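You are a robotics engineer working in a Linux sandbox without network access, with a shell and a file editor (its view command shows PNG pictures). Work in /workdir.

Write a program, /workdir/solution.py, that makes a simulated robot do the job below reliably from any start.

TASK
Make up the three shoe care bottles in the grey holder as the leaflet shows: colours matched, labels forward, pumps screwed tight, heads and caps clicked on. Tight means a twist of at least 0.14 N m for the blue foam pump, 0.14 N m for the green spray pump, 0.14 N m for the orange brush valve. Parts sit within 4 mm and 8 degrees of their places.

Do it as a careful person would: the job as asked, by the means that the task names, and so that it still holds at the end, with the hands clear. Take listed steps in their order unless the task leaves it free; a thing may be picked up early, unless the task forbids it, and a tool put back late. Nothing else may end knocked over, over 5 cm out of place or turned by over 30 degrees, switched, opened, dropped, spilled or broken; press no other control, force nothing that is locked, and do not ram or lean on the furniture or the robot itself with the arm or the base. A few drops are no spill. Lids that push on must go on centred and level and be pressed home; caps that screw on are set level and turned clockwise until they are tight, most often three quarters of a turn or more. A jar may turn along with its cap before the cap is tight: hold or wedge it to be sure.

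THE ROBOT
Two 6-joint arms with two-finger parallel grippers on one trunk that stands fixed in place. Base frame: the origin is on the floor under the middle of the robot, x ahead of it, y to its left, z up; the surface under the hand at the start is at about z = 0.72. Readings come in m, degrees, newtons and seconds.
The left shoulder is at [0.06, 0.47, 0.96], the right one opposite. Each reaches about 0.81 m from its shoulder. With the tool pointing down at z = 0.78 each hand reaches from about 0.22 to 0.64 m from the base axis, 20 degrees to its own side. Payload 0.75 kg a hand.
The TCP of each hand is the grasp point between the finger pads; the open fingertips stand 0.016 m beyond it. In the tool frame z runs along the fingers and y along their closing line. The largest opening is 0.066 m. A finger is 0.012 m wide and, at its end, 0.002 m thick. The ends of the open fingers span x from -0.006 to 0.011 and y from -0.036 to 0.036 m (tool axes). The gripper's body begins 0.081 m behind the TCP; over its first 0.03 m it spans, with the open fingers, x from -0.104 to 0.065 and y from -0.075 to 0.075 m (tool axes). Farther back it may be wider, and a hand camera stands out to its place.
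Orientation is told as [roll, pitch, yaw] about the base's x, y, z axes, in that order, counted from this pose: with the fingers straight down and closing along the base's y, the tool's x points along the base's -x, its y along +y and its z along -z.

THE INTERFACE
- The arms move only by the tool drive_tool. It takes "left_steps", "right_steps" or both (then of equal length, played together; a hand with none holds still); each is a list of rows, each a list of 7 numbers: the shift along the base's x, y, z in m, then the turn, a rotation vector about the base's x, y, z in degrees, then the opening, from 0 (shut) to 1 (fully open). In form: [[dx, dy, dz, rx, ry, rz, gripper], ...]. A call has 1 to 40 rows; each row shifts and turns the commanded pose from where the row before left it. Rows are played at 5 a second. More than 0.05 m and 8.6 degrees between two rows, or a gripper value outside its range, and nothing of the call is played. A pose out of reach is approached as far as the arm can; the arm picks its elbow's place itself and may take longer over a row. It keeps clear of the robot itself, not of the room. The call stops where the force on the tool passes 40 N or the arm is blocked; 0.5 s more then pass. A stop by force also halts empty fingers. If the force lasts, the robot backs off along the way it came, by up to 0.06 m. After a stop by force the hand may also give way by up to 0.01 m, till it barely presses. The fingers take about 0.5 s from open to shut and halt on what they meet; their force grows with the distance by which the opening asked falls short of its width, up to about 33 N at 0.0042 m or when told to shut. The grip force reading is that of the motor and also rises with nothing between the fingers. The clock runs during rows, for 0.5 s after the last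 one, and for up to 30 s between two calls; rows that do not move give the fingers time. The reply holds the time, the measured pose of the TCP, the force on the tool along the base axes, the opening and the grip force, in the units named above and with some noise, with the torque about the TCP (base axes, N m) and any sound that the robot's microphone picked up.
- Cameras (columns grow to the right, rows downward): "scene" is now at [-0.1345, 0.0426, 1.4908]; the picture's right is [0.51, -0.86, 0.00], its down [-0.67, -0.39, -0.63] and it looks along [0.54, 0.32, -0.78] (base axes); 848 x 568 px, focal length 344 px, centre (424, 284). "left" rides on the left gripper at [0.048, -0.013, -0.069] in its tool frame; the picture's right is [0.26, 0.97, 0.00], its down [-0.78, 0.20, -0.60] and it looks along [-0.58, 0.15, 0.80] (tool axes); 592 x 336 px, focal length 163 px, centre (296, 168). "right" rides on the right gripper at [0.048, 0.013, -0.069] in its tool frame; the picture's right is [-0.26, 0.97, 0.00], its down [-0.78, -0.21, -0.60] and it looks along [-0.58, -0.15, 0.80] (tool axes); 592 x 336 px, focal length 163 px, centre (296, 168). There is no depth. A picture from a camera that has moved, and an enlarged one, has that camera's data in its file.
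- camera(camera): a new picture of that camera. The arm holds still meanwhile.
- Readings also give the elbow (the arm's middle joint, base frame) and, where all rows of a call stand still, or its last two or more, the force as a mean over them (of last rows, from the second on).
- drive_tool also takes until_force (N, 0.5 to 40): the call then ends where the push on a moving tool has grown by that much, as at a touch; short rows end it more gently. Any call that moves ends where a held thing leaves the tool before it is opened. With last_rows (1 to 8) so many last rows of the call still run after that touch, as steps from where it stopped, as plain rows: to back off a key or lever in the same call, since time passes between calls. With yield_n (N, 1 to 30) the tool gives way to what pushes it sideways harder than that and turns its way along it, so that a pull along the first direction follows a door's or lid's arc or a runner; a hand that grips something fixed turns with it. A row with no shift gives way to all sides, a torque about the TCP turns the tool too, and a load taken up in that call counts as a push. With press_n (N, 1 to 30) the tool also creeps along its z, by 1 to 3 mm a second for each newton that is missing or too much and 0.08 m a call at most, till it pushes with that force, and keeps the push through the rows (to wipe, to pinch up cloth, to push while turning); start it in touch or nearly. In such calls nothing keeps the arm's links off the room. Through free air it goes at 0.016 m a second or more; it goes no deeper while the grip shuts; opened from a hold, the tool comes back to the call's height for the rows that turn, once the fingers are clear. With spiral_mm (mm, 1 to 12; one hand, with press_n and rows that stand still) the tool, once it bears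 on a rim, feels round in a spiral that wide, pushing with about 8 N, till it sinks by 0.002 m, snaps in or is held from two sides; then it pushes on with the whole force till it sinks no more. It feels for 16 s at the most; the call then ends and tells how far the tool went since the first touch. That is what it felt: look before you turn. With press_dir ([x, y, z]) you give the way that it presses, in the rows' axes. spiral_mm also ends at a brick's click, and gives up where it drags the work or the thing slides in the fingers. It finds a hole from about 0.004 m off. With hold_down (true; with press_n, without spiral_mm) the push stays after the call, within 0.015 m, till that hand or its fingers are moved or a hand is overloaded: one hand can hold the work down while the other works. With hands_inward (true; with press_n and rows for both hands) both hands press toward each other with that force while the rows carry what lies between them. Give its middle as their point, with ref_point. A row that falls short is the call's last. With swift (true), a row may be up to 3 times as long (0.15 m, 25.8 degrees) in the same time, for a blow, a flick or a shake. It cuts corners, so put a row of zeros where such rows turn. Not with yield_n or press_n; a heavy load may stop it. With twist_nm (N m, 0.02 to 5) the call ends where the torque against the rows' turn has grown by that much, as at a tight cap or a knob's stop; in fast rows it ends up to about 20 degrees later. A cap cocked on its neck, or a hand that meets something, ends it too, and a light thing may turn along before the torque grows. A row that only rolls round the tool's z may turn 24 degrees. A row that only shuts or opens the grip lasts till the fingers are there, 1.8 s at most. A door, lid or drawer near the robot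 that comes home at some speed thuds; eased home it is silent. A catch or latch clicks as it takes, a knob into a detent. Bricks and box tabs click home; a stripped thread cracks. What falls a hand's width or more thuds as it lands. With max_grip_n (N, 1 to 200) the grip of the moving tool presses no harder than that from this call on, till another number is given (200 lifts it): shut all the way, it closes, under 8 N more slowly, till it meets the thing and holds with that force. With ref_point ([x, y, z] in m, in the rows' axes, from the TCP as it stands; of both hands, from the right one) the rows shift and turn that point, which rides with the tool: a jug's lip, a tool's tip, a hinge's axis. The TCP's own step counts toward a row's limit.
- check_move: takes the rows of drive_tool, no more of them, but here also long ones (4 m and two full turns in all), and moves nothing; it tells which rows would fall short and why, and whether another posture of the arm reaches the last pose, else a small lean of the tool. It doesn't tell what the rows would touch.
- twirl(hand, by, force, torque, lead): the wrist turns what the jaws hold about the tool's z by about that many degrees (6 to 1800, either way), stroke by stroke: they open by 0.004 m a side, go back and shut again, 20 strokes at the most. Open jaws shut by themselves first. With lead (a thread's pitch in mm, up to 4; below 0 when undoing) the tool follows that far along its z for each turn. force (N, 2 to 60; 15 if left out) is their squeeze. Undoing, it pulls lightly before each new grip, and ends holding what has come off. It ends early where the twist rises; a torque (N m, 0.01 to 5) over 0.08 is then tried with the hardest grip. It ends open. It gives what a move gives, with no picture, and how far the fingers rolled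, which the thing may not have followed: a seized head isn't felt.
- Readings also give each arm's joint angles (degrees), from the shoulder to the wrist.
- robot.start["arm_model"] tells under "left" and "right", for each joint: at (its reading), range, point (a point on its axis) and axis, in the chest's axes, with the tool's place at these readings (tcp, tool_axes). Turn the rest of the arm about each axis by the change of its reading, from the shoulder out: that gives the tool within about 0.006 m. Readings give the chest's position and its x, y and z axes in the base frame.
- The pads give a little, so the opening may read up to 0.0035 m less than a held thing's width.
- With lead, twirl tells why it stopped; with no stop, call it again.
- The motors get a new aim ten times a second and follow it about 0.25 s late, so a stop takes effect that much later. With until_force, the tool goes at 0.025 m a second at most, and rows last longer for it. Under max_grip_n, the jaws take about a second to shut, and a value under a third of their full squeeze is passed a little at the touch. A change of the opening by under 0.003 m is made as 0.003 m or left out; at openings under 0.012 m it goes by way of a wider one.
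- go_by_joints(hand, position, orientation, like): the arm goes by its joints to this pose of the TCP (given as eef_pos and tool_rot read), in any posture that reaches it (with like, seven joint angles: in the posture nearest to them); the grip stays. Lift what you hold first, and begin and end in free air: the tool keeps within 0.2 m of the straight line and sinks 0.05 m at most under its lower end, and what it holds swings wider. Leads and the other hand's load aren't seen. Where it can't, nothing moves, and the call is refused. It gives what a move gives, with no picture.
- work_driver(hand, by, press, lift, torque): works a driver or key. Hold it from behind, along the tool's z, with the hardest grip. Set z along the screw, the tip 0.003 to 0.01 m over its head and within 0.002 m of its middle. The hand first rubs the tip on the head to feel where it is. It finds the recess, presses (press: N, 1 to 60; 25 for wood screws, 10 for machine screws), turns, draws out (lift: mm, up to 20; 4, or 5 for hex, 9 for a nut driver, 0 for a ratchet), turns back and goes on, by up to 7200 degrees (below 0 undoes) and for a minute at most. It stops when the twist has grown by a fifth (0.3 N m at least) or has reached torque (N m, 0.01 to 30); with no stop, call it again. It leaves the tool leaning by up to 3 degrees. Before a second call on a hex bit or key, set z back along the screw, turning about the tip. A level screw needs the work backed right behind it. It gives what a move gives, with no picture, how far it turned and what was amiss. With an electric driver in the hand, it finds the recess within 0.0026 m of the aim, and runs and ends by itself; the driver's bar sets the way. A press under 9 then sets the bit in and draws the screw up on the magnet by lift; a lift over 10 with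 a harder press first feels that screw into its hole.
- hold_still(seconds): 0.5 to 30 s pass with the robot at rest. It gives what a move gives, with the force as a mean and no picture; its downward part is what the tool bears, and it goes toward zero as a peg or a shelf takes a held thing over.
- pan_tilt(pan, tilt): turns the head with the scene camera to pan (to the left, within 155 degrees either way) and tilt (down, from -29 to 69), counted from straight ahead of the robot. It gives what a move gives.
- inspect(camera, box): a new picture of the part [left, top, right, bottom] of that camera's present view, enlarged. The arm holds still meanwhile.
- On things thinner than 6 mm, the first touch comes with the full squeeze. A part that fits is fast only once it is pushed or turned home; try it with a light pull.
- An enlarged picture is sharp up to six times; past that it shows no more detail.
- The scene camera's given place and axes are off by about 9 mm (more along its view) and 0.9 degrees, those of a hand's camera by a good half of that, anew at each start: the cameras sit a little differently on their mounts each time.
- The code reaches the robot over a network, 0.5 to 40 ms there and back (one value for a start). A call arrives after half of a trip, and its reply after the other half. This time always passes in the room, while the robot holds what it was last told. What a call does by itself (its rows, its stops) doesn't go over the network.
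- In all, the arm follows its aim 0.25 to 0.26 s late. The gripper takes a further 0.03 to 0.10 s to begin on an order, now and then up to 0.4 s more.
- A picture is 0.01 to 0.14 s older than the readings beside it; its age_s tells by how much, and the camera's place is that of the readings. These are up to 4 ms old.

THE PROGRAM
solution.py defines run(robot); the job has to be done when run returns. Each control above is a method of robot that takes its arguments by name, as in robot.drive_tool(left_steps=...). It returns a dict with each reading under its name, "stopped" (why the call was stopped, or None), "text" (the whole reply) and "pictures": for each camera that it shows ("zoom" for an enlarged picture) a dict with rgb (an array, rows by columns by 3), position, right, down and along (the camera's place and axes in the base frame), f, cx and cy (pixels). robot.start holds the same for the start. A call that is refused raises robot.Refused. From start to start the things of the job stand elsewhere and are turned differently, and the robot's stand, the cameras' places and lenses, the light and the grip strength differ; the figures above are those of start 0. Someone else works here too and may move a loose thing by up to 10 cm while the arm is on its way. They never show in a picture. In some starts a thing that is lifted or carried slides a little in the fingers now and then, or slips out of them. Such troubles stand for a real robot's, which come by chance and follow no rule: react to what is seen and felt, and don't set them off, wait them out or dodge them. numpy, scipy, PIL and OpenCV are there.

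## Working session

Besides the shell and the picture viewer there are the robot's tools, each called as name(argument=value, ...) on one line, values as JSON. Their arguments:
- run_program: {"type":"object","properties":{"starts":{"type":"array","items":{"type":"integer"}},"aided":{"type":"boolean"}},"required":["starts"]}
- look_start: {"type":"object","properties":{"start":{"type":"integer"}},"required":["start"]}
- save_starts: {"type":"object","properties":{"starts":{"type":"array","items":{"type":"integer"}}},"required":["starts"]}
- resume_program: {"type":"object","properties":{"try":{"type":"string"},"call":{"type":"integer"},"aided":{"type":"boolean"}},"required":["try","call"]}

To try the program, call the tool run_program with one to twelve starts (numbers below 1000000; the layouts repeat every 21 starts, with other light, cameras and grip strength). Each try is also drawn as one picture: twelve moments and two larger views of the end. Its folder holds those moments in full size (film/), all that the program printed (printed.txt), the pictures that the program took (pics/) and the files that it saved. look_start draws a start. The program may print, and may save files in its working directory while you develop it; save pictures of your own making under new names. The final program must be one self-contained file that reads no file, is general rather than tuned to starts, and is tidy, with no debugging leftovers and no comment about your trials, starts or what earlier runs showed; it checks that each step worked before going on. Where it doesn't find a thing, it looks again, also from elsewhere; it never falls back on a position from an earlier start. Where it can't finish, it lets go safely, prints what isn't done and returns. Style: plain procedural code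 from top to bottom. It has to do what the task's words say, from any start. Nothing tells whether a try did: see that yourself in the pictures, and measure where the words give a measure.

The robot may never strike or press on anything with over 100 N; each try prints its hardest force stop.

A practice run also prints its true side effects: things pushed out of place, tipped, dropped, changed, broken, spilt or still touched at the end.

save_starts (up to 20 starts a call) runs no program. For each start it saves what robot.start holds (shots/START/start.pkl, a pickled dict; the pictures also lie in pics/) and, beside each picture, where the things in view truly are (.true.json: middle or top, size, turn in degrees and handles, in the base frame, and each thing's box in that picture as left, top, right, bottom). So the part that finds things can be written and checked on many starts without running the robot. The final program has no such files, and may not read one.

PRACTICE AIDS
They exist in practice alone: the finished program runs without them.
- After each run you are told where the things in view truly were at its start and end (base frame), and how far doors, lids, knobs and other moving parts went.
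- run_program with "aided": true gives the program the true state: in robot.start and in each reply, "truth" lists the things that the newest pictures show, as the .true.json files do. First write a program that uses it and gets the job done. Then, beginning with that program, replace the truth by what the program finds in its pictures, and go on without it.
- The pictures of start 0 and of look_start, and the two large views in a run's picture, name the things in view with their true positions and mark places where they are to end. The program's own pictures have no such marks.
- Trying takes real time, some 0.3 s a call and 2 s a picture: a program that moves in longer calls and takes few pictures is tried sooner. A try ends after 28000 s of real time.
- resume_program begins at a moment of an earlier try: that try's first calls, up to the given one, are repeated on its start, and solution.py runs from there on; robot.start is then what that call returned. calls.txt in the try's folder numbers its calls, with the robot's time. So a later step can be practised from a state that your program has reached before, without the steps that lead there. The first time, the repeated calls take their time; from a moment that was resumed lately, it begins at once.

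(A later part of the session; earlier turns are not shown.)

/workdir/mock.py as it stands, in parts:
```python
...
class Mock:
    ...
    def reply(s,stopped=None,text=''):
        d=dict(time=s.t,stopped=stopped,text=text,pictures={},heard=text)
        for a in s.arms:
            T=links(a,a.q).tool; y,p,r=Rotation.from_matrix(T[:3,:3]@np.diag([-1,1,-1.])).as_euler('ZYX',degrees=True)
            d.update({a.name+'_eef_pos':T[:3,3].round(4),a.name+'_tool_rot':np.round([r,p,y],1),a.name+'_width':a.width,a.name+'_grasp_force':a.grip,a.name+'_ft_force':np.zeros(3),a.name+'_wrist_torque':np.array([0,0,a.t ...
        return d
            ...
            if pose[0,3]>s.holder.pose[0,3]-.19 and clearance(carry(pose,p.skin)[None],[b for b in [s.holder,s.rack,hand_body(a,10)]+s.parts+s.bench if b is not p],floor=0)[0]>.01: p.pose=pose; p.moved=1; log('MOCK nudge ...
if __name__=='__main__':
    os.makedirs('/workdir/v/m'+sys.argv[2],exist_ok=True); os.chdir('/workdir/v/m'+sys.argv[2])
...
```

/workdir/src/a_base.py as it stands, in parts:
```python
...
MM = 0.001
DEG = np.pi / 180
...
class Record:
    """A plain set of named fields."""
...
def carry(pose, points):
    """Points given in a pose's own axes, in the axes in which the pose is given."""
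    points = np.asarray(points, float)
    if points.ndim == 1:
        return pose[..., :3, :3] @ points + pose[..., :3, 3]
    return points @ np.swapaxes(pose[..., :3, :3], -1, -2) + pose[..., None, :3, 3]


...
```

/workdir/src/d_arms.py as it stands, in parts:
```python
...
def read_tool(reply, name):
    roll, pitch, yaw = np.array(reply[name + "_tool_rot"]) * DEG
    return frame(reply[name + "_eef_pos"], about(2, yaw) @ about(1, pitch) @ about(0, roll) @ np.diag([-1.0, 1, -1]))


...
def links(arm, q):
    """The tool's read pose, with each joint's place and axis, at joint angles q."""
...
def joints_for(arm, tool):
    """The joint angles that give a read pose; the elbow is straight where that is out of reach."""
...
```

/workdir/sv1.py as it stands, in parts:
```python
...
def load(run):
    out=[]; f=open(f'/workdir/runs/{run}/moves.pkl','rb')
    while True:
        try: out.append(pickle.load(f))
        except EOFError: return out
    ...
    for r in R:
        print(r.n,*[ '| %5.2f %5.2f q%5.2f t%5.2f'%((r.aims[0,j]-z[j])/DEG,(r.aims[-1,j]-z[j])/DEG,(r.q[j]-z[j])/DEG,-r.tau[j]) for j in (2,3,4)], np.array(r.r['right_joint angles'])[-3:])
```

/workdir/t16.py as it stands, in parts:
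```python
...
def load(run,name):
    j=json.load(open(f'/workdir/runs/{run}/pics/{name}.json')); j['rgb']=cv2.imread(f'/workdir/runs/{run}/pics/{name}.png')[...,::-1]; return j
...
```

```bash
cd /workdir && cat src/h_handle.py
```

```text
# ---------------------------------------------------------------- watching

def watch_places(cell, worker, part, points, tools):
    """Joint angles at which the idle hand's camera sees the points from the side, clear of the working hand at these poses."""
    arm, count, draw = other_arm(cell, worker), 8000, cell.random.uniform
    bearing, dip, distance = draw(-np.pi, np.pi, count), draw(5 * DEG, 55 * DEG, count), draw(0.2, 0.55, count)
    axes = about(2, bearing) @ about(1, np.pi / 2 + dip)
    askew = about(2, draw(-np.pi, np.pi, count)) @ about(0, draw(-0.45, 0.3, count)) @ about(1, draw(-0.3, 0.3, count))
    cameras = frame(points.mean(0) - axes[..., 2] * distance[:, None], axes @ askew)
    posts = cameras @ inverse(true_mount(arm))
    q = joints_to_reach(arm, posts)
    own = heading(points.mean(0) - (worker.tool @ true_mount(worker))[:3, 3])
    worth = (0.25 + np.abs(np.sin(bearing - own))) * np.cos(dip) / (0.25 + distance) * (1 - 0.06 * np.abs(q - arm.q).max(1))
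    usable = np.flatnonzero((posture_room(arm, q) > 6 * DEG) & (posts[:, 2, 3] > 0.84) & (posts[:, 2, 2] < 0.1))
    order = usable[np.argsort(-worth[usable])][:300]
    hand = hand_shape(worker.side, FULL_OPENING, 30)
    keep_off = obstacles(cell) + limb_bodies(worker) + [Record(pose=tool, solids=hand) for tool in [worker.tool, *tools]]
    screens = obstacles(cell, part, parent_of(cell, part)) + [hand_body(worker)] + limb_bodies(worker)
    options = []
    for k in order[hand_clearance(arm, posts[order], FULL_OPENING, keep_off, 0.8) > 0.9 * FAR][::3][:50]:
        lens = Record(**{**vars(arm.lens), "pose": cameras[k], "screens": [finger_body(posts[k], FULL_OPENING)]})
        options.append((worth[k] * clear_sight(lens, points, screens).mean() ** 2, k))
    log("watch", len(usable), *[np.array([w, int(bearing[k] / DEG), int(dip[k] / DEG), distance[k]]) for w, k in sorted(options)[::-1][:2]], "own", int(own / DEG))  #DBG
    return [q[k] for _, k in sorted(options)[::-1][:6]]


def post_watcher(cell, worker, part, points, tool):
    """Brings the idle hand to where it can watch the points while the other works its way to a pose and back."""
    arm = other_arm(cell, worker)
    for goal in watch_places(cell, worker, part, points, [tool, tool @ frame((0, 0, -BACK_OFF))]):
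        if plan_path(cell, arm, goal, FULL_OPENING, persist=False) is not None:
            travel(cell, arm, goal, FULL_OPENING, alone=False)
            refine(cell, [take_view(cell, arm)])
            return


def look_at(cell, part, worker, points=None):
    """Fits a part anew, seen from the working hand and from each other camera that has it in sight.

    Given points, the working hand's view too is enlarged, round them and the part. Returns whether
    the part shows where it is now thought to be.
    """
    shell = carry(part.pose, hull_points(part)[::3])
    framed = shell if points is None else np.vstack([points, shell])
    framed = framed.mean(0) + 1.25 * (framed - framed.mean(0))
    views = [take_view(cell, worker, None if points is None else framed)]
    for arm in (other_arm(cell, worker), None):
        near = arm is None or np.linalg.norm(arm.tool[:3, 3] - core(part)) < 0.6
        if near and clear_sight(lens_now(cell, arm), shell, obstacles(cell, part)).mean() > 0.25:
            views.append(take_view(cell, arm, framed))
    return refine(cell, views, [part]) and (part.share > 0.45 or part.expected < 20)


# ---------------------------------------------------------------- taking and putting down

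def tool_for(arm, pose, like=None):
    """The tool pose that gives the load this pose; a round load is turned to keep the tool like another pose."""
    turns = np.arange(0, 360, 360 if arm.load.kind == "bottle" else 0.25) * DEG
    tools = pose @ frame(axes=about(2, turns)) @ inverse(arm.in_hand)
    return tools[np.einsum("nij,ij->n", tools[:, :3, :3], (arm.tool if like is None else like)[:3, :3]).argmax()]


def way_room(cell, arm, part, tools, opening):
    """How far the hand keeps from everything but the part at these poses; below 0 if it cannot reach them."""
    if posture_room(arm, joints_to_reach(arm, tools)).min() < 0:
        return -1.0
    return hand_clearance(arm, tools, opening, obstacles(cell, part), TABLE_Z - 3 * MM, 0.15).min()


def best_opening(cell, arm, part, tools, width):
    """The opening that shares the room best between a part and what stands round it."""
    openings = np.minimum(width + np.arange(4, 21, 1.5) * MM, FULL_OPENING)
    rooms = np.array([(way_room(cell, arm, part, tools, opening),
                       1.5 * hand_clearance(arm, tools, opening, [part], 0, 0).min() - 1 * MM) for opening in openings])
    return openings[np.exp(-rooms.clip(-0.02) / (2 * MM)).sum(1).argmin()]


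def check_approach(cell, plan, tools_at, opening, room):
    """Looks at the part that the hand is coming for, and makes sure that the plan still holds."""
    part = plan.part
    if not look_at(cell, part, plan.arm):
        part.pose = None
        raise Trouble(f"the {part.name} is not where it was")
    now = way_room(cell, plan.arm, part, tools_at(np.arange(4) * 0.015), opening)
    log("room", round(room / MM, 1), round(now / MM, 1), "opening", round(opening / MM, 1))  #DBG
    if now < min(room - (1 + part.troubles) * MM, 1.5 * MM):
        raise Trouble(f"there is less room round the {part.name} than it seemed")


def take(cell, plan):
    """Takes a part as planned, and lifts it free."""
    arm, part = plan.arm, plan.part

    def tools_at(back):
        return part.pose @ plan.hold @ frame(np.multiply.outer(back, plan.way))

    opening = best_opening(cell, arm, part, tools_at(np.arange(4) * 0.015), plan.width)
    room = way_room(cell, arm, part, tools_at(np.arange(4) * 0.015), opening)
    travel(cell, arm, joints_to_reach(arm, tools_at(BACK_OFF)), opening)
    if not flat_on_table(part):
        post_watcher(cell, arm, part, carry(part.pose, hull_points(part)[::5]), tools_at(0))
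    check_approach(cell, plan, tools_at, opening, room)
    way_back = tools_at(BACK_OFF)
    near = (22 * MM - carry(inverse(plan.hold), part.skin)[:, 2].min()).clip(0.015, 0.05)
    try:
        move_straight(cell, arm, tools_at(near))
        check_approach(cell, plan, tools_at, opening, room)
        settle(cell, arm, tools_at(near), PAD, 1.2 * MM, 3)
        stopped = move_straight(cell, arm, tools_at(0), 0.007, free=False)
        settle(cell, arm, tools_at(0), PAD, 0.9 * MM, 0 if stopped else 3, free=False)
        log("at grip", tw(twist_between(tools_at(0), arm.tool)))  #DBG
        part.failed.append(tools_at(0))
        if np.linalg.norm(carry(arm.tool, PAD) - carry(tools_at(0), PAD)) > 3.5 * MM:
            raise Trouble(f"the fingers met something at the {part.name}")
        set_opening(cell, arm, 0, max_grip_n=200)
        if not max(plan.width - 5 * MM, 0.5 * MM) < arm.width < plan.width + 2.5 * MM:
            set_opening(cell, arm, opening)
            raise Trouble(f"the fingers missed the {part.name}")
    except Trouble:
        move_straight(cell, arm, way_back, free=False)
        raise
    lift = max(lift_for(part, obstacles(cell, part)), 0.04) * UP if plan.lift is None else plan.lift
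    arm.load, arm.in_hand, arm.grip_width = part, gripped(part, inverse(arm.tool) @ part.pose), arm.width
    stopped = move_straight(cell, arm, shifted(arm.tool, lift), free=False)
    look_at(cell, part, arm)
    log("in hand", tw(twist_between(inverse(plan.hold), arm.in_hand)), part.share, part.expected)  #DBG
    compare(cell, "lifted", [part])  #DBG
    if stopped:
        raise Trouble(f"the {part.name} did not come free")
    part.failed.clear()


def hover(cell, arm, pose, height, like, points):
    """Carries the load to a height above a pose, with the other hand watching it and the points there."""
    part = arm.load
    travel(cell, arm, joints_to_reach(arm, tool_for(arm, shifted(pose, height * UP), like)))
    post_watcher(cell, arm, part, points, tool_for(arm, pose))
    seen = look_at(cell, part, arm, points)
    compare(cell, "hover", [part])  #DBG
    return seen


def let_go(cell, arm):
    """Lets the arm's push go, opens the fingers and draws the hand back."""
    part = arm.load
    push_down(cell, arm, arm.q, 0)
    opening = best_opening(cell, arm, part, arm.tool @ frame(np.outer(np.arange(4) * 0.015, -UP)), arm.width + 1.5 * MM)
    arm.load = None
    set_opening(cell, arm, opening)
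    move_straight(cell, arm, arm.tool @ frame((0, 0, -BACK_OFF)), free=False)


def push_down(cell, arm, q, force):
    """Aims the joints beyond the angles q by as much as makes the load bear straight down with a force."""
    chain = links(arm, q)
    torques = joint_loads(chain, carry(chain.tool, arm.in_hand[:3, 3]), -force * UP)
    middle, band = dead_band(arm, q)
    aim = middle + torques / STIFFNESS + band * np.clip(torques / 0.3, -1, 1)
    return play(cell, arm, np.array([(arm.aim + aim) / 2, aim, aim, aim]))


def come_to_rest(part):
    """The pose in which a part settles when it is let go on the table."""
    axis = part.pose[:3, 2]
    level = swing(axis, axis * (UP if abs(axis[2]) > 0.7 else (1, 1, 0)))
    pose = motion(np.r_[0, 0, 0, turn_vector(level)], core(part)) @ part.pose
    return shifted(pose, (TABLE_Z - carry(pose, hull_points(part))[:, 2].min()) * UP)


def put_down(cell, plan):
    """Sets the load down on the table."""
    arm, part = plan.arm, plan.arm.load
    hover(cell, arm, plan.pose, 0.03, plan.tool, carry(plan.pose, hull_points(part)[::5]))
    move_straight(cell, arm, tool_for(arm, shifted(plan.pose, 10 * MM * UP)))
    look_at(cell, part, arm, carry(plan.pose, hull_points(part)[::5]))
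    move_straight(cell, arm, tool_for(arm, shifted(plan.pose, -2.5 * MM * UP)), 0.005, free=False)
    log("put down", tw(twist_between(plan.pose, part.pose))[:3], round(angle_between(plan.pose[:3, 2], part.pose[:3, 2]) / DEG, 1))  #DBG
    let_go(cell, arm)
    part.pose = come_to_rest(part)
    if not look_at(cell, part, arm):
        part.pose, part.upset = None, True
    compare(cell, "put", [part])  #DBG


# ---------------------------------------------------------------- fitting parts
# The stages on each kind's way to its seat, in mm above it: the height at which it is lined up, how
# closely, the place on its axis that counts, the height to which it is lowered, and the one that it must pass.
STAGES = dict(bottle=[(37, 0.7, 0, 26, 29.5), (26, None, 0, -3, 2)], pump=[(84, 2.5, -64, 68, 73), (16, 0.9, 0, 2, 8.5)],
              head=[(15, 0.7, 0, 3, 8)], cap=[(36, 1.8, 0, 13, 16.5), (11.5, 0.8, 0, -1, 3.5)])
MOUTH = dict(bottle=(21, 33, 46), pump=(18, -3, 21), head=(18, -28, 22), cap=(18, -8, 42))
PITCH = 3 * MM
COLLAR = GRIP_PLACES["pump"][0][1] * MM


def mouth_of(cell, part):
    """Points round the place where a part meets its seat."""
    half, low, high = MOUTH[part.kind]
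    return carry(seat_of(cell, part), corners((0, 0, (low + high) / 2), (half, half, (high - low) / 2)) * MM)


def off_seat(cell, part, end=0.0):
    """How far a place on a part's axis is beside and above its place on the seat, and how far the part leans."""
    local = inverse(seat_of(cell, part)) @ part.pose
    miss = carry(local, end * UP) - end * UP
    return Record(beside=np.hypot(*miss[:2]), above=miss[2], lean=angle_between(local[:3, 2], UP))


def line_up(cell, arm, above, within, end):
    """Brings the load to a height above its seat, with a place on its axis plumb over it. Returns whether it could."""
    part = arm.load
    for attempt in range(6):
        goal = tool_for(arm, seat_of(cell, part, above))
        if way_room(cell, arm, part, np.array([goal, tool_for(arm, seat_of(cell, part))]), arm.width) < -1 * MM:
            return False
        miss = twist_between(arm.tool, goal)
        if np.linalg.norm(miss[:3]) > 4 * MM or np.linalg.norm(miss[3:]) > 2 * DEG:
            move_straight(cell, arm, goal, 0.007)
        settle(cell, arm, goal, carry(arm.in_hand, end * UP), 0.85 * within)
        seen, off = look_at(cell, part, arm, mouth_of(cell, part)), off_seat(cell, part, end)
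        log("line up", round(off.beside / MM, 2), round(off.above / MM, 1), round(off.lean / DEG, 2), seen)  #DBG
        if seen and off.beside < within * (1 + 0.15 * attempt) and off.lean < (1.8 + 0.2 * attempt) * DEG:
            return True
    return False


def lower_into_seat(cell, arm):
    """Takes the load through its stages. Returns whether it went all the way."""
    part = arm.load
    for above, within, end, down_to, past in STAGES[part.kind]:
        if within and not line_up(cell, arm, above * MM, within * MM, end * MM):
            return False
        compare(cell, "lined", [part])  #DBG
        move_straight(cell, arm, tool_for(arm, seat_of(cell, part, down_to * MM)), 0.004, free=False)
        seen, off = look_at(cell, part, arm, mouth_of(cell, part)), off_seat(cell, part)
        log("lowered", down_to, round(off.beside / MM, 2), round(off.above / MM, 1), round(off.lean / DEG, 2), seen)  #DBG
        if not seen or off.above > past * MM or off.lean > 7 * DEG:
            return False
    return True


def press_home(cell, arm):
    """Pushes a head or a cap down, harder and harder, till it is heard to snap on."""
    part = arm.load
    for force in (4, 6, 8, 10, 12, 14, 16, 18):
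        if not cell.snapped:
            level = seat_of(cell, part, np.clip(off_seat(cell, part).above, 0, 8 * MM))
            push_down(cell, arm, joints_to_reach(arm, tool_for(arm, level)), force)
            log("press", force, round(off_seat(cell, part).beside / MM, 2), round(off_seat(cell, part).above / MM, 1), cell.snapped)  #DBG
    return cell.snapped


def plan_stroke(cell, pump):
    """The arm, and its holds on the collar 4 degrees apart, for the best clockwise stroke."""
    bodies, best = obstacles(cell, pump, parent_of(cell, pump)), Record(merit=0)
    headings = -np.arange(0, 720, 4) * DEG
    for arm, lean in itertools.product(cell.arms, np.array([0, 10, -10, 15, -15, 20, -20, 25, -25, 30, -30, 35, 40, 50]) * DEG):
        holds = tool_pose(11 * MM * UP, headings, lean) @ frame(-PAD)
        tools = frame(pump.pose[:3, 3]) @ holds
        q = joints_to_reach(arm, np.stack([tools, tools @ frame((0, 0, -BACK_OFF))]))
        good = (posture_room(arm, q).min(0) > 4 * DEG) & np.r_[True, np.abs(np.diff(q[0], axis=0)).max(1) < 9 * DEG]
        if good.sum() * 4 > best.merit:
            good[good] = hand_clearance(arm, tools[good], COLLAR + 10 * MM, bodies) > 4 * MM
        run = max(np.split(np.arange(len(good)), np.flatnonzero(~good)), key=len)[1:]
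        run = run[max(len(run) - 46, 0) // 2:][:46]
        merit = 4 * len(run) * np.cos(lean) ** 4
        if merit > best.merit:
            best = Record(merit=merit, arm=arm, holds=holds[run])
    if best.merit < 15:
        raise Trouble(f"there is no room to turn the {pump.name}")
    return best


def wring(cell, arm, pump, path):
    """Turns on step by step, and tells whether the collar resists with well over the twist that is asked."""
    twists = []
    for q in path:
        play(cell, arm, np.tile(led_aims(arm, q[None])[0], (3, 1)))
        twists.append((arm.torque + np.cross(arm.tool[:3, 3] - core(pump), arm.force))[2])
        if np.sum(np.array(twists) > 0.24) > 1:
            break
    log("wring", np.array(twists))  #DBG
    return np.sum(np.array(twists) > 0.19) > 1


def screw_tight(cell, pump):
    """Turns a pump that rests on its bottle, stroke by stroke, till it is down and tight."""
    stroke = plan_stroke(cell, pump)
    arm, resisted, turned = stroke.arm, False, 0.0
    log("STROKE", arm.name, len(stroke.holds) * 4, round(stroke.merit))  #DBG
    start = frame(pump.pose[:3, 3]) @ stroke.holds[0] @ frame((0, 0, -BACK_OFF))
    travel(cell, arm, joints_to_reach(arm, start), COLLAR + 10 * MM)
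    look_at(cell, pump, arm)
    rest = np.clip(off_seat(cell, pump).above, 0, 2 * PITCH)
    move_straight(cell, arm, frame(seat_of(cell, pump, rest)[:3, 3]) @ stroke.holds[0], free=False)
    for _ in range(30):
        pump.pose = seat_of(cell, pump, max(rest - PITCH * turned / 360, 0))
        tools = frame(pump.pose[:3, 3]) @ stroke.holds
        settle(cell, arm, tools[0], PAD, 1 * MM, 4, free=False)
        set_opening(cell, arm, 0, max_grip_n=28)
        gripping = abs(arm.width - COLLAR) < 4 * MM
        path = joints_to_reach(arm, shifted(tools, np.outer(np.linspace(0, -1.2 * MM, len(tools)), UP)))
        doubt = gripping and (resisted or turned > 800)
        tight = doubt and wring(cell, arm, pump, path[1:7])
        if gripping and not tight:
            aims = led_aims(arm, path[min(7 if doubt else 1, len(path) - 1):])[0]
            resisted = play(cell, arm, np.vstack([aims, aims[-1], aims[-1]]), twist_nm=0.2) is not None
        reached = np.abs(path - arm.q).sum(1).argmin()
        turned += 4 * reached
        log("stroke", 4 * reached, turned, resisted, tight, round(arm.width / MM, 1))  #DBG
        set_opening(cell, arm, COLLAR + 10 * MM)
        if tight or not gripping or turned > 1500:
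            break
        follow(cell, arm, joints_to_reach(arm, np.vstack([tools[reached::-2], tools[:1]])), free=False)
    move_straight(cell, arm, arm.tool @ frame((0, 0, -BACK_OFF)), free=False)
    seen = look_at(cell, pump, arm, mouth_of(cell, pump))
    log("screwed", seen, round(off_seat(cell, pump).above / MM, 1))  #DBG
    compare(cell, "screwed", [pump])  #DBG
    if not (tight and seen and off_seat(cell, pump).above < 2.5 * MM):
        raise Trouble(f"the {pump.name} did not screw down tight")


def fit_part(cell, plan):
    """Puts the load on its seat, presses it on if it snaps, lets go and looks whether it sits."""
    arm, part = plan.arm, plan.part
    hover(cell, arm, seat_of(cell, part), RISE[part.kind], plan.tool, mouth_of(cell, part))
    checkpoint(cell, "hover " + part.name)  #DBG
    cell.snapped = False
    for attempt in itertools.count():
        if lower_into_seat(cell, arm) and (part.kind in KINDS[:2] or press_home(cell, arm)):
            break
        move_straight(cell, arm, shifted(arm.tool, max(RISE[part.kind] - off_seat(cell, part).above, 0.005) * UP), free=False)
        if not look_at(cell, part, arm, mouth_of(cell, part)) or attempt == 3:
            raise Trouble(f"the {part.name} would not go home")
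    let_go(cell, arm)
    part.pose = seat_of(cell, part, 2 * PITCH * (part.kind == "pump"))
    seen, off = look_at(cell, part, arm, mouth_of(cell, part)), off_seat(cell, part)
    log("SEATED", part.name, seen, round(part.share, 2), round(off.beside / MM, 2), round(off.above / MM, 1), round(off.lean / DEG, 2))  #DBG
    compare(cell, "placed", [part])  #DBG
    if not seen or off.beside > 3 * MM or off.lean > 5 * DEG or off.above > (9 if part.kind == "pump" else 3) * MM:
        raise Trouble(f"the {part.name} does not sit right")
    part.fitted, part.on_thread = part.kind != "pump", part.kind == "pump"
```

```bash
cd /workdir && for s in 0 1 2 3 4 5 6 7 8 9; do echo "=== $s"; grep -E "^(PLAN|TROUBLE|SEATED|screwed|END|PINCH)" runs/025_start$s/log.txt | cut -c1-110 | awk '{printf "%s | ", $0} END {print ""}' | sed 's/PLAN //g; s/ cost//g; s/SEATED [a-z]* [a-z]* True/ok/g' | cut -c1-2200; done
```

```text
=== 0
blue pump left 4.0 relay  w 35.2 lean 14 10 t 73.3 | blue bottle left 0.0 final  w 42.0 lean 0 0 t 175.7 | ok 0.9 0.61 0.1 0.16 | green bottle left 0.0 final  w 42.0 lean 0 0 t 254.2 | ok 0.98 0.5 0.0 0.28 | orange bottle left 0.1 final  w 42.0 lean 0 0 t 337.6 | ok 0.99 0.57 0.2 0.34 | blue pump left 1.0 final  w 35.2 lean 36 50 t 414.0 | ok 0.96 0.11 5.3 0.14 | screwed True -0.8 | green pump right 5.9 relay  w 35.2 lean 36 20 t 637.5 | green pump left 1.2 final  w 35.2 lean 20 70 t 701.5 | TROUBLE the fingers met something at the green pump | orange pump left 2.6 final  w 35.2 lean 20 70 t 732.3 | ok 0.91 0.22 5.2 0.29 | screwed True -0.7 | green pump left 1.5 final  w 35.2 lean 42 50 t 969.4 | TROUBLE the arm fell short | green pump left 1.5 final  w 35.2 lean 42 50 t 991.2 | TROUBLE the arm fell short | green pump left 1.5 final  w 35.2 lean 42 50 t 1012.9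 | TROUBLE the arm fell short | green pump left 1.5 final  w 35.2 lean 42 50 t 1034.7 | TROUBLE the arm fell short | green pump left 1.5 final  w 35.2 lean 42 50 t 1056.4 | TROUBLE the arm fell short | green pump left 1.5 final  w 35.2 lean 42 50 t 1076.9 | TROUBLE the arm fell short | green pump left 1.5 final  w 35.2 lean 42 50 t 1098.4 | TROUBLE the arm fell short | green pump left 1.5 final  w 35.2 lean 42 50 t 1120.1 | TROUBLE the arm fell short | END ['green pump', 'blue head', 'green head', 'orange head', 'blue cap', 'green cap', 'orange cap'] 1142.0 | 
=== 1
PINCH green pump 4.8 None | green pump left 5.0 relay pinch w 4.4 lean 39 39 t 73.7 | TROUBLE the arm fell short | TROUBLE the arm fell short | TROUBLE the arm fell short | TROUBLE the arm fell short | TROUBLE the arm fell short | TROUBLE the arm fell short | TROUBLE the arm fell short | TROUBLE the arm fell short | END ['blue bottle', 'green bottle', 'orange bottle', 'blue pump', 'green pump', 'orange pump', 'blue head', 'g | 
=== 2
PINCH blue pump 6.0 None | blue pump left 4.7 relay pinch w 4.4 lean 39 47 t 83.6 | TROUBLE the arm fell short | TROUBLE there is no place for the blue pump | TROUBLE there is no place for the blue pump | TROUBLE there is no place for the blue pump | TROUBLE there is no place for the blue pump | TROUBLE there is no place for the blue pump | TROUBLE there is no place for the blue pump | TROUBLE there is no place for the blue pump | END ['blue bottle', 'green bottle', 'orange bottle', 'blue pump', 'green pump', 'orange pump', 'blue head', 'g | 
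=== 3
blue bottle left 0.4 final  w 42.0 lean 30 30 t 73.6 | ok 1.0 0.53 0.3 0.24 | green bottle left 2.6 final  w 42.0 lean 50 50 t 145.9 | ok 0.97 0.62 0.1 0.66 | orange bottle left 3.2 relay  w 42.0 lean 0 0 t 233.4 | orange bottle right 0.6 final  w 42.0 lean 30 30 t 294.8 | ok 1.0 0.29 0.5 0.59 | blue pump right 4.2 relay  w 35.2 lean 0 15 t 402.9 | TROUBLE the blue pump is not where it was | green pump right 1.4 final  w 35.2 lean 10 80 t 432.5 | ok 0.86 0.13 5.3 0.57 | screwed True -0.8 | TROUBLE the green pump did not screw down tight | screwed True -0.6 | orange pump right 10.5 relay  w 4.4 lean 14 0 t 762.7 | orange pump right 1.3 final  w 35.2 lean 20 70 t 854.8 | ok 0.85 0.23 5.4 0.14 | screwed True -0.4 | blue pump right 1.6 final  w 35.2 lean 16 70 t 1092.0 | ok 0.88 0.23 5.2 0.06 | screwed True -0.1 | blue head left 1.1 final  w 20.6 lean 20 20 t 1337.1 | ok 0.87 0.11 2.2 0.51 | green head right 1.2 final  w 20.6 lean 30 30 t 1428.6 | ok 0.97 0.24 0.5 0.34 | orange head right 1.5 final  w 20.6 lean 30 30 t 1498.2 | TROUBLE the orange head would not go home | orange bottle right 0.3 final  w 42.0 lean 20 20 t 1718.9 | TROUBLE the orange bottle is not where it was | orange bottle right 5.5 relay  w 42.0 lean 20 70 t 1850.1 | orange pump right 3.9 relay  w 35.2 lean 47 40 t 2096.7 | TROUBLE the orange pump is not where it was | TROUBLE not found: orange pump | TROUBLE not found: orange pump | orange bottle right 0.7 final  w 42.0 lean 40 40 t 2510.9 | TROUBLE the orange bottle is not where it was | TROUBLE the labels could not be made out | TROUBLE not found: orange pump | TROUBLE not found: orange pump | orange bottle right 0.7 final  w 42.0 lean 40 40 t 3031.7 | TROUBLE the orange bottle would not go home | END ['orange bottle', 'orange pump', 'orange head',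 'blue cap', 'green cap', 'orange cap'] 3199.6 | 
=== 4
orange pump right 11.3 relay  w 4.4 lean 18 18 t 74.8 | blue bottle left 0.2 final  w 42.0 lean 20 20 t 150.4 | ok 0.96 1.08 -0.1 0.17 | green bottle left 1.9 final  w 42.0 lean 30 30 t 223.9 | ok 0.99 0.55 -0.2 0.61 | orange bottle left 3.8 relay  w 42.0 lean 10 10 t 317.2 | orange bottle right 0.7 final  w 42.0 lean 30 30 t 379.9 | ok 1.0 0.28 -0.1 0.49 | PINCH blue pump 4.7 None | blue pump right 5.0 relay pinch w 4.4 lean 51 28 t 454.2 | TROUBLE the fingers missed the blue pump | green pump right 1.7 final  w 35.2 lean 10 80 t 501.9 | ok 0.88 0.24 5.4 0.12 | screwed True -0.3 | orange pump right 1.0 final  w 35.2 lean 40 50 t 731.4 | ok 0.89 0.09 5.1 0.15 | screwed True -0.4 | PINCH blue pump 0.3 5.2 | green cap right 3.2 relay  w 34.4 lean 10 10 t 961.3 | TROUBLE the arm fell short | PINCH blue pump 2.1 5.0 | green cap right 3.4 relay  w 34.4 lean 30 30 t 1070.0 | PINCH blue pump 4.6 None | TROUBLE there is no way to take the blue pump | PINCH blue pump 3.3 5.0 | blue head right 4.7 relay  w 20.6 lean 0 0 t 1144.6 | PINCH blue pump 4.7 None | TROUBLE there is no way to take the blue pump | PINCH blue pump 4.6 None | TROUBLE there is no way to take the blue pump | PINCH blue pump 5.1 None | TROUBLE there is no way to take the blue pump | PINCH blue pump 4.9 None | blue pump right 5.7 relay pinch w 4.4 lean 63 57 t 1237.1 | blue pump right 2.5 final  w 35.2 lean 20 70 t 1358.9 | ok 0.88 0.16 5.4 0.21 | screwed True -0.2 | blue head left 1.7 final  w 20.6 lean 30 30 t 1588.1 | ok 0.83 0.14 0.7 0.87 | green head left 1.3 final  w 20.6 lean 20 20 t 1655.9 | ok 0.99 0.18 0.6 0.23 | orange head left 1.6 final  w 20.6 lean 40 40 t 1723.4 | TROUBLE the orange head is not where it was | orange head left 1.6 final  w 20.6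 lean 40 40 t 1742.6 | TROUBLE the orange head would not go home | orange head left 1.5 final  w 20.6 lean 40 40 t 1933.1 | TROUBLE the orange head would not go home | orange head left 1.5 final  w 20.6 lean 40 40 t 2087.9 | TROUBLE the orange head would not go home | orange head left 1.5 final  w 20.6 lean 40 40 t 2222.5 | TROUBLE the orange head would not go home | orange head left 1.5 final  w 20.6 lean 40 40 t 2344.4 | TROUBLE the orange head woul
=== 5
blue pump left 6.7 relay  w 35.2 lean 33 30 t 73.4 | PINCH orange cap 6.9 None | orange cap right 3.1 relay pinch w 34.4 lean 13 11 t 161.6 | blue bottle left 0.1 final  w 42.0 lean 10 10 t 233.3 | ok 0.97 0.27 0.1 0.15 | green bottle left 0.4 final  w 42.0 lean 20 20 t 308.1 | ok 0.99 0.59 0.2 0.21 | orange bottle left 1.1 final  w 42.0 lean 40 40 t 372.1 | ok 0.95 0.57 0.1 0.58 | blue pump left 1.1 final  w 35.2 lean 40 50 t 443.7 | TROUBLE the arm fell short | green pump left 1.0 final  w 35.2 lean 30 60 t 463.7 | ok 0.85 0.28 5.3 0.27 | screwed True -0.4 | green cap left 3.2 relay  w 34.4 lean 20 20 t 690.4 | orange pump right 8.0 relay  w 12.8 lean 36 20 t 759.7 | orange pump right 1.0 final  w 35.2 lean 40 50 t 833.5 | ok 0.82 0.08 5.1 0.33 | screwed True 0.1 | blue pump left 1.1 final  w 35.2 lean 40 50 t 1095.0 | TROUBLE the arm fell short | blue pump left 1.1 final  w 35.2 lean 40 50 t 1114.9 | TROUBLE the arm fell short | blue pump left 1.0 final  w 35.2 lean 40 50 t 1134.3 | TROUBLE the arm fell short | blue pump left 1.0 final  w 35.2 lean 40 50 t 1154.8 | TROUBLE the arm fell short | blue pump left 1.0 final  w 35.2 lean 40 50 t 1174.6 | TROUBLE the arm fell short | blue pump left 1.0 final  w 35.2 lean 40 50 t 1194.2 | TROUBLE the arm fell short | blue pump left 1.0 final  w 35.2 lean 40 50 t 1214.0 | TROUBLE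 the arm fell short | blue pump left 1.0 final  w 35.2 lean 40 50 t 1233.8 | TROUBLE the arm fell short | END ['blue pump', 'blue head', 'green head', 'orange head', 'blue cap', 'green cap', 'orange cap'] 1253.4 | 
=== 6
PINCH green pump 5.9 None | green pump right 3.7 relay pinch w 4.4 lean 23 14 t 73.2 | PINCH orange pump 5.6 None | orange pump left 3.9 relay pinch w 26.0 lean 41 4 t 164.6 | TROUBLE the fingers met something at the orange pump | PINCH orange pump 5.6 None | orange pump left 3.8 relay pinch w 26.0 lean 35 4 t 202.1 | blue bottle left 0.4 final  w 42.0 lean 10 10 t 270.9 | ok 1.0 0.76 0.5 0.12 | green bottle left 1.2 final  w 42.0 lean 30 30 t 342.3 | ok 0.93 0.96 0.6 0.07 | orange bottle left 3.2 relay  w 42.0 lean 0 0 t 500.6 | orange bottle right 0.6 final  w 42.0 lean 30 30 t 568.2 | ok 1.0 0.24 0.2 0.34 | blue pump right 3.2 final  w 35.2 lean 42 50 t 678.7 | ok 0.93 0.07 5.2 0.27 | screwed True -0.4 | green pump right 1.1 final  w 35.2 lean 40 50 t 890.0 | ok 0.88 0.19 5.2 0.38 | screwed True -0.2 | orange pump left 1.2 final  w 35.2 lean 30 60 t 1139.7 | ok 0.84 0.18 5.3 0.01 | screwed True -0.4 | PINCH blue head 4.7 None | blue head right 3.5 relay pinch w 20.6 lean 26 25 t 1395.7 | blue head left 0.8 final  w 20.6 lean 10 10 t 1477.9 | ok 0.78 0.11 0.5 0.09 | green head right 5.7 relay  w 20.6 lean 0 0 t 1544.2 | green head right 1.5 final  w 20.6 lean 40 40 t 1621.5 | ok 0.98 0.11 0.6 0.52 | orange head right 1.1 final  w 20.6 lean 20 20 t 1745.4 | ok 1.0 0.23 1.3 0.05 | blue cap left 0.7 final  w 34.4 lean 30 30 t 1823.9 | ok 0.9 0.19 -0.3 0.52 | green cap right 1.4 final  w 34.4 lean 50 50 t 1934.2 | ok 0.99 0.12 -0.0 0.14 | orange cap right 0.4 final  w 34.4 lean 30 30 t 2035.5 | ok 0.98 0.06 -0.3 0.1 | END [] 2111.6 | 
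=== 7
PINCH blue pump 5.4 None | blue pump left 4.1 relay pinch w 26.0 lean 9 7 t 74.2 | blue bottle left 0.1 final  w 42.0 lean 0 0 t 153.8 | ok 0.99 0.12 0.0 0.63 | green bottle left 0.2 final  w 42.0 lean 10 10 t 236.9 | ok 0.99 1.27 0.4 0.34 | orange bottle left 0.7 final  w 42.0 lean 30 30 t 511.0 | ok 0.98 0.83 0.4 0.39 | blue pump left 1.3 final  w 35.2 lean 10 80 t 601.7 | ok 0.85 0.06 5.3 0.08 | screwed True -0.3 | green pump right 1.1 final  w 35.2 lean 40 50 t 809.0 | ok 0.82 0.17 5.4 0.29 | screwed True 0.0 | orange pump left 8.6 relay  w 12.8 lean 48 20 t 1059.1 | orange pump left 1.0 final  w 35.2 lean 30 60 t 1139.2 | ok 0.88 0.18 5.4 0.34 | screwed True 0.2 | blue head left 1.5 final  w 20.6 lean 30 30 t 1360.3 | ok 0.95 0.04 2.7 0.71 | blue head left 0.5 final  w 20.6 lean 0 0 t 1455.8 | TROUBLE the blue head is not where it was | TROUBLE not found: blue head | TROUBLE not found: blue head | TROUBLE not found: blue head | TROUBLE not found: blue head | TROUBLE not found: blue head | TROUBLE not found: blue head | TROUBLE not found: blue head | END ['blue pump', 'blue head', 'green head', 'orange head', 'blue cap', 'green cap', 'orange cap'] 2449.3 | 
=== 8
PINCH orange pump 5.6 None | orange pump left 4.0 relay pinch w 26.0 lean 5 4 t 73.4 | TROUBLE the fingers met something at the orange pump | PINCH orange pump 5.7 None | orange pump left 4.2 relay pinch w 26.0 lean 3 0 t 118.8 | blue bottle left 0.0 final  w 42.0 lean 0 0 t 195.1 | ok 0.98 0.71 0.3 0.33 | green bottle left 0.1 final  w 42.0 lean 0 0 t 294.6 | ok 1.0 0.37 -0.0 0.67 | orange bottle left 0.3 final  w 42.0 lean 10 10 t 365.2 | ok 1.0 0.59 -0.0 0.24 | blue pump left 2.0 final  w 35.2 lean 10 80 t 445.1 | ok 0.85 0.12 5.2 0.14 | screwed True -0.5 | green pump right 3.6 final  w 35.2 lean 36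 70 t 659.7 | TROUBLE the arm fell short | green pump right 3.6 final  w 35.2 lean 36 70 t 677.4 | TROUBLE the arm fell short | orange pump left 1.0 final  w 35.2 lean 30 60 t 695.4 | ok 0.88 0.12 5.4 0.15 | screwed True -0.3 | green pump right 4.1 final  w 35.2 lean 36 70 t 898.1 | TROUBLE the arm fell short | green pump right 4.1 final  w 35.2 lean 36 70 t 916.7 | TROUBLE the arm fell short | green pump right 4.1 final  w 35.2 lean 36 70 t 934.2 | TROUBLE the arm fell short | green pump right 4.1 final  w 35.2 lean 36 70 t 951.8 | TROUBLE the arm fell short | green pump right 4.1 final  w 35.2 lean 36 70 t 970.1 | TROUBLE the arm fell short | green pump right 4.1 final  w 35.2 lean 36 70 t 988.3 | TROUBLE the arm fell short | green pump right 4.1 final  w 35.2 lean 36 70 t 1006.6 | TROUBLE the arm fell short | green pump right 4.1 final  w 35.2 lean 36 70 t 1025.1 | TROUBLE the arm fell short | END ['green pump', 'blue head', 'green head', 'orange head', 'blue cap', 'green cap', 'orange cap'] 1043.2 | 
=== 9
blue bottle left 0.2 final  w 42.0 lean 20 20 t 74.0 | ok 0.98 0.6 0.4 0.3 | green bottle left 1.0 final  w 42.0 lean 30 30 t 206.8 | ok 0.94 0.6 0.4 0.29 | orange bottle right 1.5 final  w 42.0 lean 50 50 t 284.0 | ok 0.99 0.76 0.2 0.57 | blue pump right 2.9 final  w 35.2 lean 30 60 t 366.4 | ok 0.94 0.05 5.4 0.23 | screwed True -0.2 | green pump right 8.8 relay  w 12.8 lean 48 20 t 583.0 | green pump right 1.1 final  w 35.2 lean 20 70 t 672.7 | ok 0.88 0.1 5.4 0.29 | screwed True -0.3 | orange pump right 3.3 final  w 35.2 lean 33 60 t 908.1 | ok 0.97 0.32 5.5 0.24 | screwed True -0.3 | blue head right 4.5 relay  w 20.6 lean 0 0 t 1141.0 | blue head right 1.3 final  w 20.6 lean 30 30 t 1202.8 | ok 0.96 0.08 0.6 0.44 | green head right 1.3 final  w 20.6 lean 20 20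 t 1308.5 | ok 1.0 0.1 1.4 0.23 | orange head left 1.6 final  w 20.6 lean 40 40 t 1408.1 | TROUBLE the orange head would not go home | orange head right 0.9 final  w 20.6 lean 10 10 t 1559.8 | TROUBLE the orange head would not go home | TROUBLE not found: orange bottle | PINCH orange bottle -2.2 -2.6 | TROUBLE there is no way to take the orange bottle | PINCH orange bottle -2.6 -2.2 | TROUBLE there is no way to take the orange bottle | PINCH orange bottle -2.9 -2.2 | TROUBLE there is no way to take the orange bottle | PINCH orange bottle -3.4 -2.6 | TROUBLE there is no way to take the orange bottle | PINCH orange pump 4.7 None | PINCH orange bottle -3.4 -2.4 | orange pump right 4.3 relay pinch w 35.2 lean 40 60 t 2008.7 | TROUBLE there is less room round the orange pump than it seemed | END ['orange bottle', 'orange pump', 'orange head', 'blue cap', 'green cap', 'orange cap'] 2142.6 | 
```

```bash
cd /workdir && grep -h -i -E "reach|body|fall|short" runs/025_start*/log.txt | grep -v TROUBLE | sed -E 's/.*T \[[^]]*\]//' | sed -E 's/[0-9]+(\.[0-9]+)?/N/g' | sort | uniq -c | sort -rn | head -20
```

```text
     91    left hand out of reach, approached as far as the arm can: row N (row N: the arm would meet the robot's body; short by N m and N degrees)
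     30    right hand out of reach, approached as far as the arm can: row N (row N: the arm would meet the robot's body; short by N m and N degrees)
      2  {'until_force': N}  left hand out of reach, approached as far as the arm can: row N (row N: the arm would meet the robot's body; short by N m and N degrees)
```

```bash
cd /workdir && cat dev.py && cat > t20.py <<'EOF'
exec(open('dev.py').read())
import pickle, re
def moves(run):
    out=[]
    with open(f'runs/{run}/moves.pkl','rb') as f:
        while True:
            try: out.append(pickle.load(f))
            except EOFError: break
    return out
if __name__=='__main__':
  for s in range(10):
    seen=set()
    for n,k,r in moves(f'025_start{s}'):
        if 'out of reach' in r['text']:
            l=[x for x in r['text'].splitlines() if 'out of reach' in x][0]
            name='left' if l.strip().startswith('left') else 'right'
            key=(name,tuple(np.round(np.array(r[name+'_eef_pos'])*100)))
            if key in seen: continue
            seen.add(key)
            print(s,n,name,len(k[name+'_steps']),r[name+'_eef_pos'],r[name+'_tool_rot'],r[name+'_joint angles'],re.sub('.*can: ','',l)[:110])
EOF
OMP_NUM_THREADS=1 python3 t20.py
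```

```text
import glob,pickle,sys,time,json,os
exec(''.join(open(f).read() for f in sorted(glob.glob('/workdir/src/*.py')))+'\n'+open('/workdir/debug.py').read())
def truth_things(truth):
    out={}
    for t in truth:
        n=t['name']; c=[k for k in COLOURS if k in n]
        if not c: continue
        kind='bottle' if 'bottle' in n else 'cap' if 'cap' in n else 'head' if ('head' in n or 'button' in n) else 'pump' if ('pump' in n or 'valve' in n) else None
        if kind is None or 'size' not in t: continue
        if kind=='bottle' and t['size'][2]>0.11: continue
        b=thing(kind,c[0]); b.truth=t
        b.pose=frame(np.array(t['centre'])-UP*t['size'][2]/2,about(2,(t['yaw']+90)*DEG))
        out[b.name]=b
    return out
0 430 left 8 [0.2715, -0.0574, 0.7812] [-1.6, 22.6, 145.2] [73.4, 45.7, 0.0, 76.8, -22.7, 42.8, -126.3] row 4 (row 4: the arm would meet the robot's body; short by 0.004 m and 0.0 degrees)
0 591 left 40 [0.2322, -0.0559, 0.8336] [-19.8, 40.9, 132.0] [85.3, 40.0, 0.0, 85.9, -57.6, 49.6, -97.8] row 35 (row 35: the arm would meet the robot's body; short by 0.012 m and 0.0 degrees)
1 45 left 20 [0.2244, 0.1859, 0.8173] [-0.1, -35.2, 31.0] [79.2, 21.4, 0.0, 120.8, -39.5, 58.3, 137.5] row 12 (row 12: the arm would meet the robot's body; short by 0.004 m and 0.0 degrees)
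1 47 left 9 [0.2249, 0.1873, 0.8149] [0.5, -35.6, 30.4] [79.2, 22.0, 0.0, 120.8, -39.9, 58.4, 137.5] row 3 (row 3: the arm would meet the robot's body; short by 0.011 m and 0.0 degrees)
1 48 left 9 [0.2254, 0.1895, 0.815] [1.0, -36.1, 30.3] [79.2, 22.0, 0.0, 120.8, -39.8, 58.9, 137.5] row 3 (row 3: the arm would meet the robot's body; short by 0.009 m and 0.0 degrees)
1 49 left 9 [0.2254, 0.1907, 0.8136] [1.5, -36.3, 29.9] [79.2, 22.3, 0.0, 120.8, -39.9, 59.0, 137.4] row 3 (row 3: the arm would meet the robot's body; short by 0.007 m and 0.0 degrees)
1 51 left 8 [0.2288, 0.1957, 0.8146] [2.8, -37.5, 29.7] [78.7, 22.7, 0.0, 120.7, -40.2, 60.3, 137.1] row 2 (row 2: the arm would meet the robot's body; short by 0.004 m and 0.0 degrees)
1 53 left 8 [0.2277, 0.2011, 0.8156] [5.6, -39.1, 27.4] [79.2, 23.2, 0.0, 120.7, -40.3, 62.4, 136.1] row 2 (row 2: the arm would meet the robot's body; short by 0.005 m and 1.0 degrees)
1 54 left 8 [0.2285, 0.2072, 0.819] [8.0, -40.3, 25.7] [79.2, 23.2, 0.0, 120.7, -40.3, 64.2, 135.1] row 2 (row 2: the arm would meet the robot's body; short by 0.007 m and 1.0 degrees)
1 56 left 9 [0.2305, 0.2205, 0.8237] [13.2, -43.0, 22.4] [79.2, 23.7, 0.0, 121.0, -40.7, 68.0, 133.7] row 3 (row 3: the arm would meet the robot's body; short by 0.014 m and 3.0 degrees)
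1 57 left 9 [0.2326, 0.2278, 0.8272] [16.9, -44.6, 19.9] [79.0, 24.1, 0.0, 121.0, -41.0, 70.4, 132.7] row 3 (row 3: the arm would meet the robot's body; short by 0.016 m and 4.0 degrees)
1 58 left 10 [0.235, 0.2334, 0.8308] [20.1, -46.1, 17.4] [79.0, 24.6, 0.0, 120.9, -41.6, 72.5, 131.9] row 3 (row 3: the arm would meet the robot's body; short by 0.006 m and 1.0 degrees)
1 59 left 11 [0.2369, 0.2427, 0.8351] [26.3, -47.9, 13.1] [78.9, 25.6, 0.0, 120.6, -42.0, 76.0, 130.4] row 4 (row 4: the arm would meet the robot's body; short by 0.011 m and 3.0 degrees)
1 60 left 12 [0.2387, 0.2567, 0.8463] [35.6, -50.1, 6.0] [78.9, 26.2, 0.0, 121.0, -42.9, 81.1, 128.4] row 4 (row 4: the arm would meet the robot's body; short by 0.011 m and 3.0 degrees)
1 61 left 13 [0.2374, 0.2734, 0.8542] [45.9, -51.5, -1.6] [79.1, 27.3, 0.0, 122.2, -43.5, 85.6, 127.4] row 5 (row 5: the arm would meet the robot's body; short by 0.016 m and 5.0 degrees)
1 62 left 16 [0.2368, 0.2882, 0.8635] [56.2, -52.0, -8.9] [79.0, 28.4, 0.0, 123.1, -44.0, 90.0, 126.2] row 7 (row 7: the arm would meet the robot's body; short by 0.014 m and 5.0 degrees)
1 64 left 12 [0.2254, 0.2447, 0.8427] [34.3, -48.9, 9.9] [80.1, 27.7, 0.0, 117.6, -38.8, 82.8, 128.6] row 4 (row 4: the arm would meet the robot's body; short by 0.012 m and 4.0 degrees)
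1 65 left 14 [0.2287, 0.2412, 0.8341] [28.9, -47.8, 14.3] [79.3, 27.4, 0.0, 118.2, -38.9, 79.0, 130.2] row 7 (row 7: the arm would meet the robot's body; short by 0.005 m and 2.0 degrees)
1 67 left 9 [0.2229, 0.2289, 0.8277] [18.2, -43.6, 22.6] [79.3, 24.6, 0.0, 119.4, -37.2, 72.6, 132.5] row 3 (row 3: the arm would meet the robot's body; short by 0.016 m and 4.0 degrees)
1 68 left 11 [0.2217, 0.2489, 0.8351] [27.6, -46.3, 16.9] [79.2, 25.6, 0.0, 119.9, -36.9, 78.1, 130.6] row 3 (row 3: the arm would meet the robot's body; short by 0.004 m and 1.0 degrees)
1 69 left 16 [0.2196, 0.2797, 0.8534] [45.5, -49.9, 6.3] [78.7, 27.6, 0.0, 120.5, -36.6, 88.1, 128.2] row 4 (row 4: the arm would meet the robot's body; short by 0.011 m and 0.0 degrees)
2 55 left 40 [0.2413, 0.2618, 0.8395] [3.1, 44.4, -113.5] [70.8, 21.5, 0.0, 120.2, -32.1, 74.7, -25.1] row 35 (row 35: the arm would meet the robot's body; short by 0.001 m and 3.0 degrees)
4 584 left 37 [0.209, 0.0503, 0.862] [52.1, -41.6, -67.0] [93.9, 32.6, 0.0, 106.7, -71.5, 69.4, 94.0] row 31 (row 31: the arm would meet the robot's body; short by 0.006 m and 1.0 degrees)
5 61 left 11 [0.3386, 0.2147, 0.7633] [0.9, 29.8, -173.8] [55.7, 25.7, 0.0, 127.7, -68.9, 27.6, -55.6] row 4 (row 4: the arm would meet the robot's body; short by 0.013 m and 0.0 degrees)
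5 270 left 37 [0.3344, 0.2473, 0.8226] [7.9, 39.9, -152.0] [59.9, 16.5, 0.0, 132.3, -67.8, 42.9, -38.3] row 30 (row 30: the arm would meet the robot's body; short by 0.008 m and 3.0 degrees)
5 631 left 37 [0.3358, 0.2503, 0.8215] [8.6, 39.7, -151.3] [59.3, 16.4, 0.0, 132.8, -68.8, 42.2, -37.2] row 30 (row 30: the arm would meet the robot's body; short by 0.008 m and 3.0 degrees)
5 645 left 8 [0.337, 0.256, 0.8184] [6.4, 39.9, -151.2] [58.9, 17.3, 0.0, 132.2, -67.1, 43.4, -38.7] row 2 (row 2: the arm would meet the robot's body; short by 0.01 m and 3.0 degrees)
5 657 left 8 [0.3374, 0.2586, 0.8143] [5.6, 40.0, -152.5] [58.5, 17.9, 0.0, 132.5, -68.2, 42.9, -38.4] row 2 (row 2: the arm would meet the robot's body; short by 0.01 m and 3.0 degrees)
8 392 right 35 [0.2346, -0.0329, 0.8374] [-31.5, 17.3, 80.2] [80.9, 42.4, 0.0, 75.6, -31.7, 81.2, 6.2] row 29 (row 29: the arm would meet the robot's body; short by 0.01 m and 0.0 degrees)
8 393 right 7 [0.2347, -0.0316, 0.823] [-31.9, 17.7, 79.9] [81.0, 44.5, 0.0, 75.0, -32.0, 80.6, 7.1] row 2 (row 2: the arm would meet the robot's body; short by 0.008 m and 0.0 degrees)
8 524 right 7 [0.2335, -0.0313, 0.8277] [-32.3, 18.4, 78.8] [81.2, 44.9, 0.0, 73.5, -31.8, 82.7, 7.1] row 2 (row 2: the arm would meet the robot's body; short by 0.016 m and 0.0 degrees)
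9 1100 left 39 [0.1241, -0.0298, 0.8504] [-6.5, -42.9, -15.4] [97.7, 32.3, 0.0, 95.9, -55.7, 52.4, 115.7] row 35 (row 35: the arm would meet the robot's body; short by 0.004 m and 0.0 degrees)
```

```bash
cd /workdir && ls runs/025_start5 | grep -v -E "^(fit|cp)" ; ls runs/025_start5/film; cat > t21.py <<'EOF'
exec(open('t20.py').read().replace("__name__=='__main__'","False"))
arms={n:Record(name=n,side=s,shoulder=np.array([0.06,0.47*s,0.96]),load=None) for n,s in (('left',1),('right',-1))}
for s in range(10):
    seen=set()
    for n,k,r in moves(f'025_start{s}'):
        if 'out of reach' in r['text']:
            l=[x for x in r['text'].splitlines() if 'out of reach' in x][0]
            name='left' if l.strip().startswith('left') else 'right'
            key=(name,tuple(np.round(np.array(r[name+'_eef_pos'])*40)))
            if key in seen: continue
            seen.add(key)
            a=arms[name]; T=read_tool(r,name); q=joints_for(a,T); c=links(a,q)
            print(s,n,name,'q',(q/DEG).round(0),'elbow',(c.places[2]/MM).round(0),'wrist',(c.places[3]/MM).round(0),'d405',(carry(T,np.array([-100,0,-115])*MM)/MM).round(0),'tcp',(T[:3,3]/MM).round(0))
EOF
OMP_NUM_THREADS=1 python3 t21.py
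```

```text
calls.txt
film
film.png
log.txt
moves.pkl
pics
printed.txt
solution.py
00_0s.png
01_130s.png
02_256s.png
03_408s.png
04_504s.png
05_683s.png
06_820s.png
07_878s.png
08_963s.png
09_1097s.png
10_1176s.png
11_1253s.png
0 430 left q [-73 46 77 23 43 126] elbow [133 224 1127] wrist [205 -18 966] d405 [158 18 849] tcp [272 -57 781]
0 591 left q [-85 40 86 58 50 98] elbow [80 232 1152] wrist [99 -10 976] d405 [105 27 850] tcp [232 -56 834]
1 45 left q [-79 21 121 39 58 -138] elbow [91 308 1218] wrist [125 127 981] d405 [238 194 969] tcp [224 186 817]
1 48 left q [-79 22 121 40 59 -138] elbow [91 305 1216] wrist [125 127 977] d405 [238 194 967] tcp [225 190 815]
1 55 left q [-79 23 121 41 66 -134] elbow [93 300 1212] wrist [127 127 969] d405 [239 195 973] tcp [231 214 822]
1 59 left q [-79 26 121 42 76 -130] elbow [95 290 1205] wrist [127 126 955] d405 [239 191 978] tcp [237 243 835]
1 60 left q [-79 26 121 43 81 -128] elbow [96 287 1203] wrist [127 128 951] d405 [238 189 983] tcp [239 257 846]
1 61 left q [-79 27 122 44 86 -127] elbow [96 283 1199] wrist [125 133 941] d405 [235 191 982] tcp [237 273 854]
1 62 left q [-79 28 123 44 90 -126] elbow [97 278 1196] wrist [124 138 932] d405 [233 192 982] tcp [237 288 864]
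1 64 left q [-80 28 118 39 83 -129] elbow [93 281 1198] wrist [122 112 951] d405 [231 180 981] tcp [225 245 843]
2 55 left q [-71 21 120 32 75 25] elbow [114 314 1217] wrist [176 138 982] d405 [175 125 852] tcp [241 262 840]
2 58 left q [-71 21 121 32 75 25] elbow [114 313 1217] wrist [175 139 981] d405 [174 127 850] tcp [240 264 839]
4 584 left q [-94 32 107 72 69 -94] elbow [45 259 1181] wrist [32 64 954] d405 [136 -11 981] tcp [209 50 862]
5 61 left q [-56 26 128 69 28 56] elbow [163 318 1205] wrist [239 207 937] d405 [195 201 813] tcp [339 215 763]
5 270 left q [-60 16 132 68 43 38] elbow [131 347 1231] wrist [209 212 975] d405 [195 191 846] tcp [334 247 823]
5 655 left q [-59 17 132 68 42 39] elbow [135 345 1229] wrist [214 215 970] d405 [199 196 841] tcp [338 253 818]
8 392 right q [81 42 76 -32 81 6] elbow [99 -227 1141] wrist [140 35 1000] d405 [197 100 901] tcp [235 -33 837]
9 1100 left q [-98 32 96 56 52 -116] elbow [32 261 1182] wrist [-0 28 996] d405 [123 -16 1002] tcp [124 -30 850]
```

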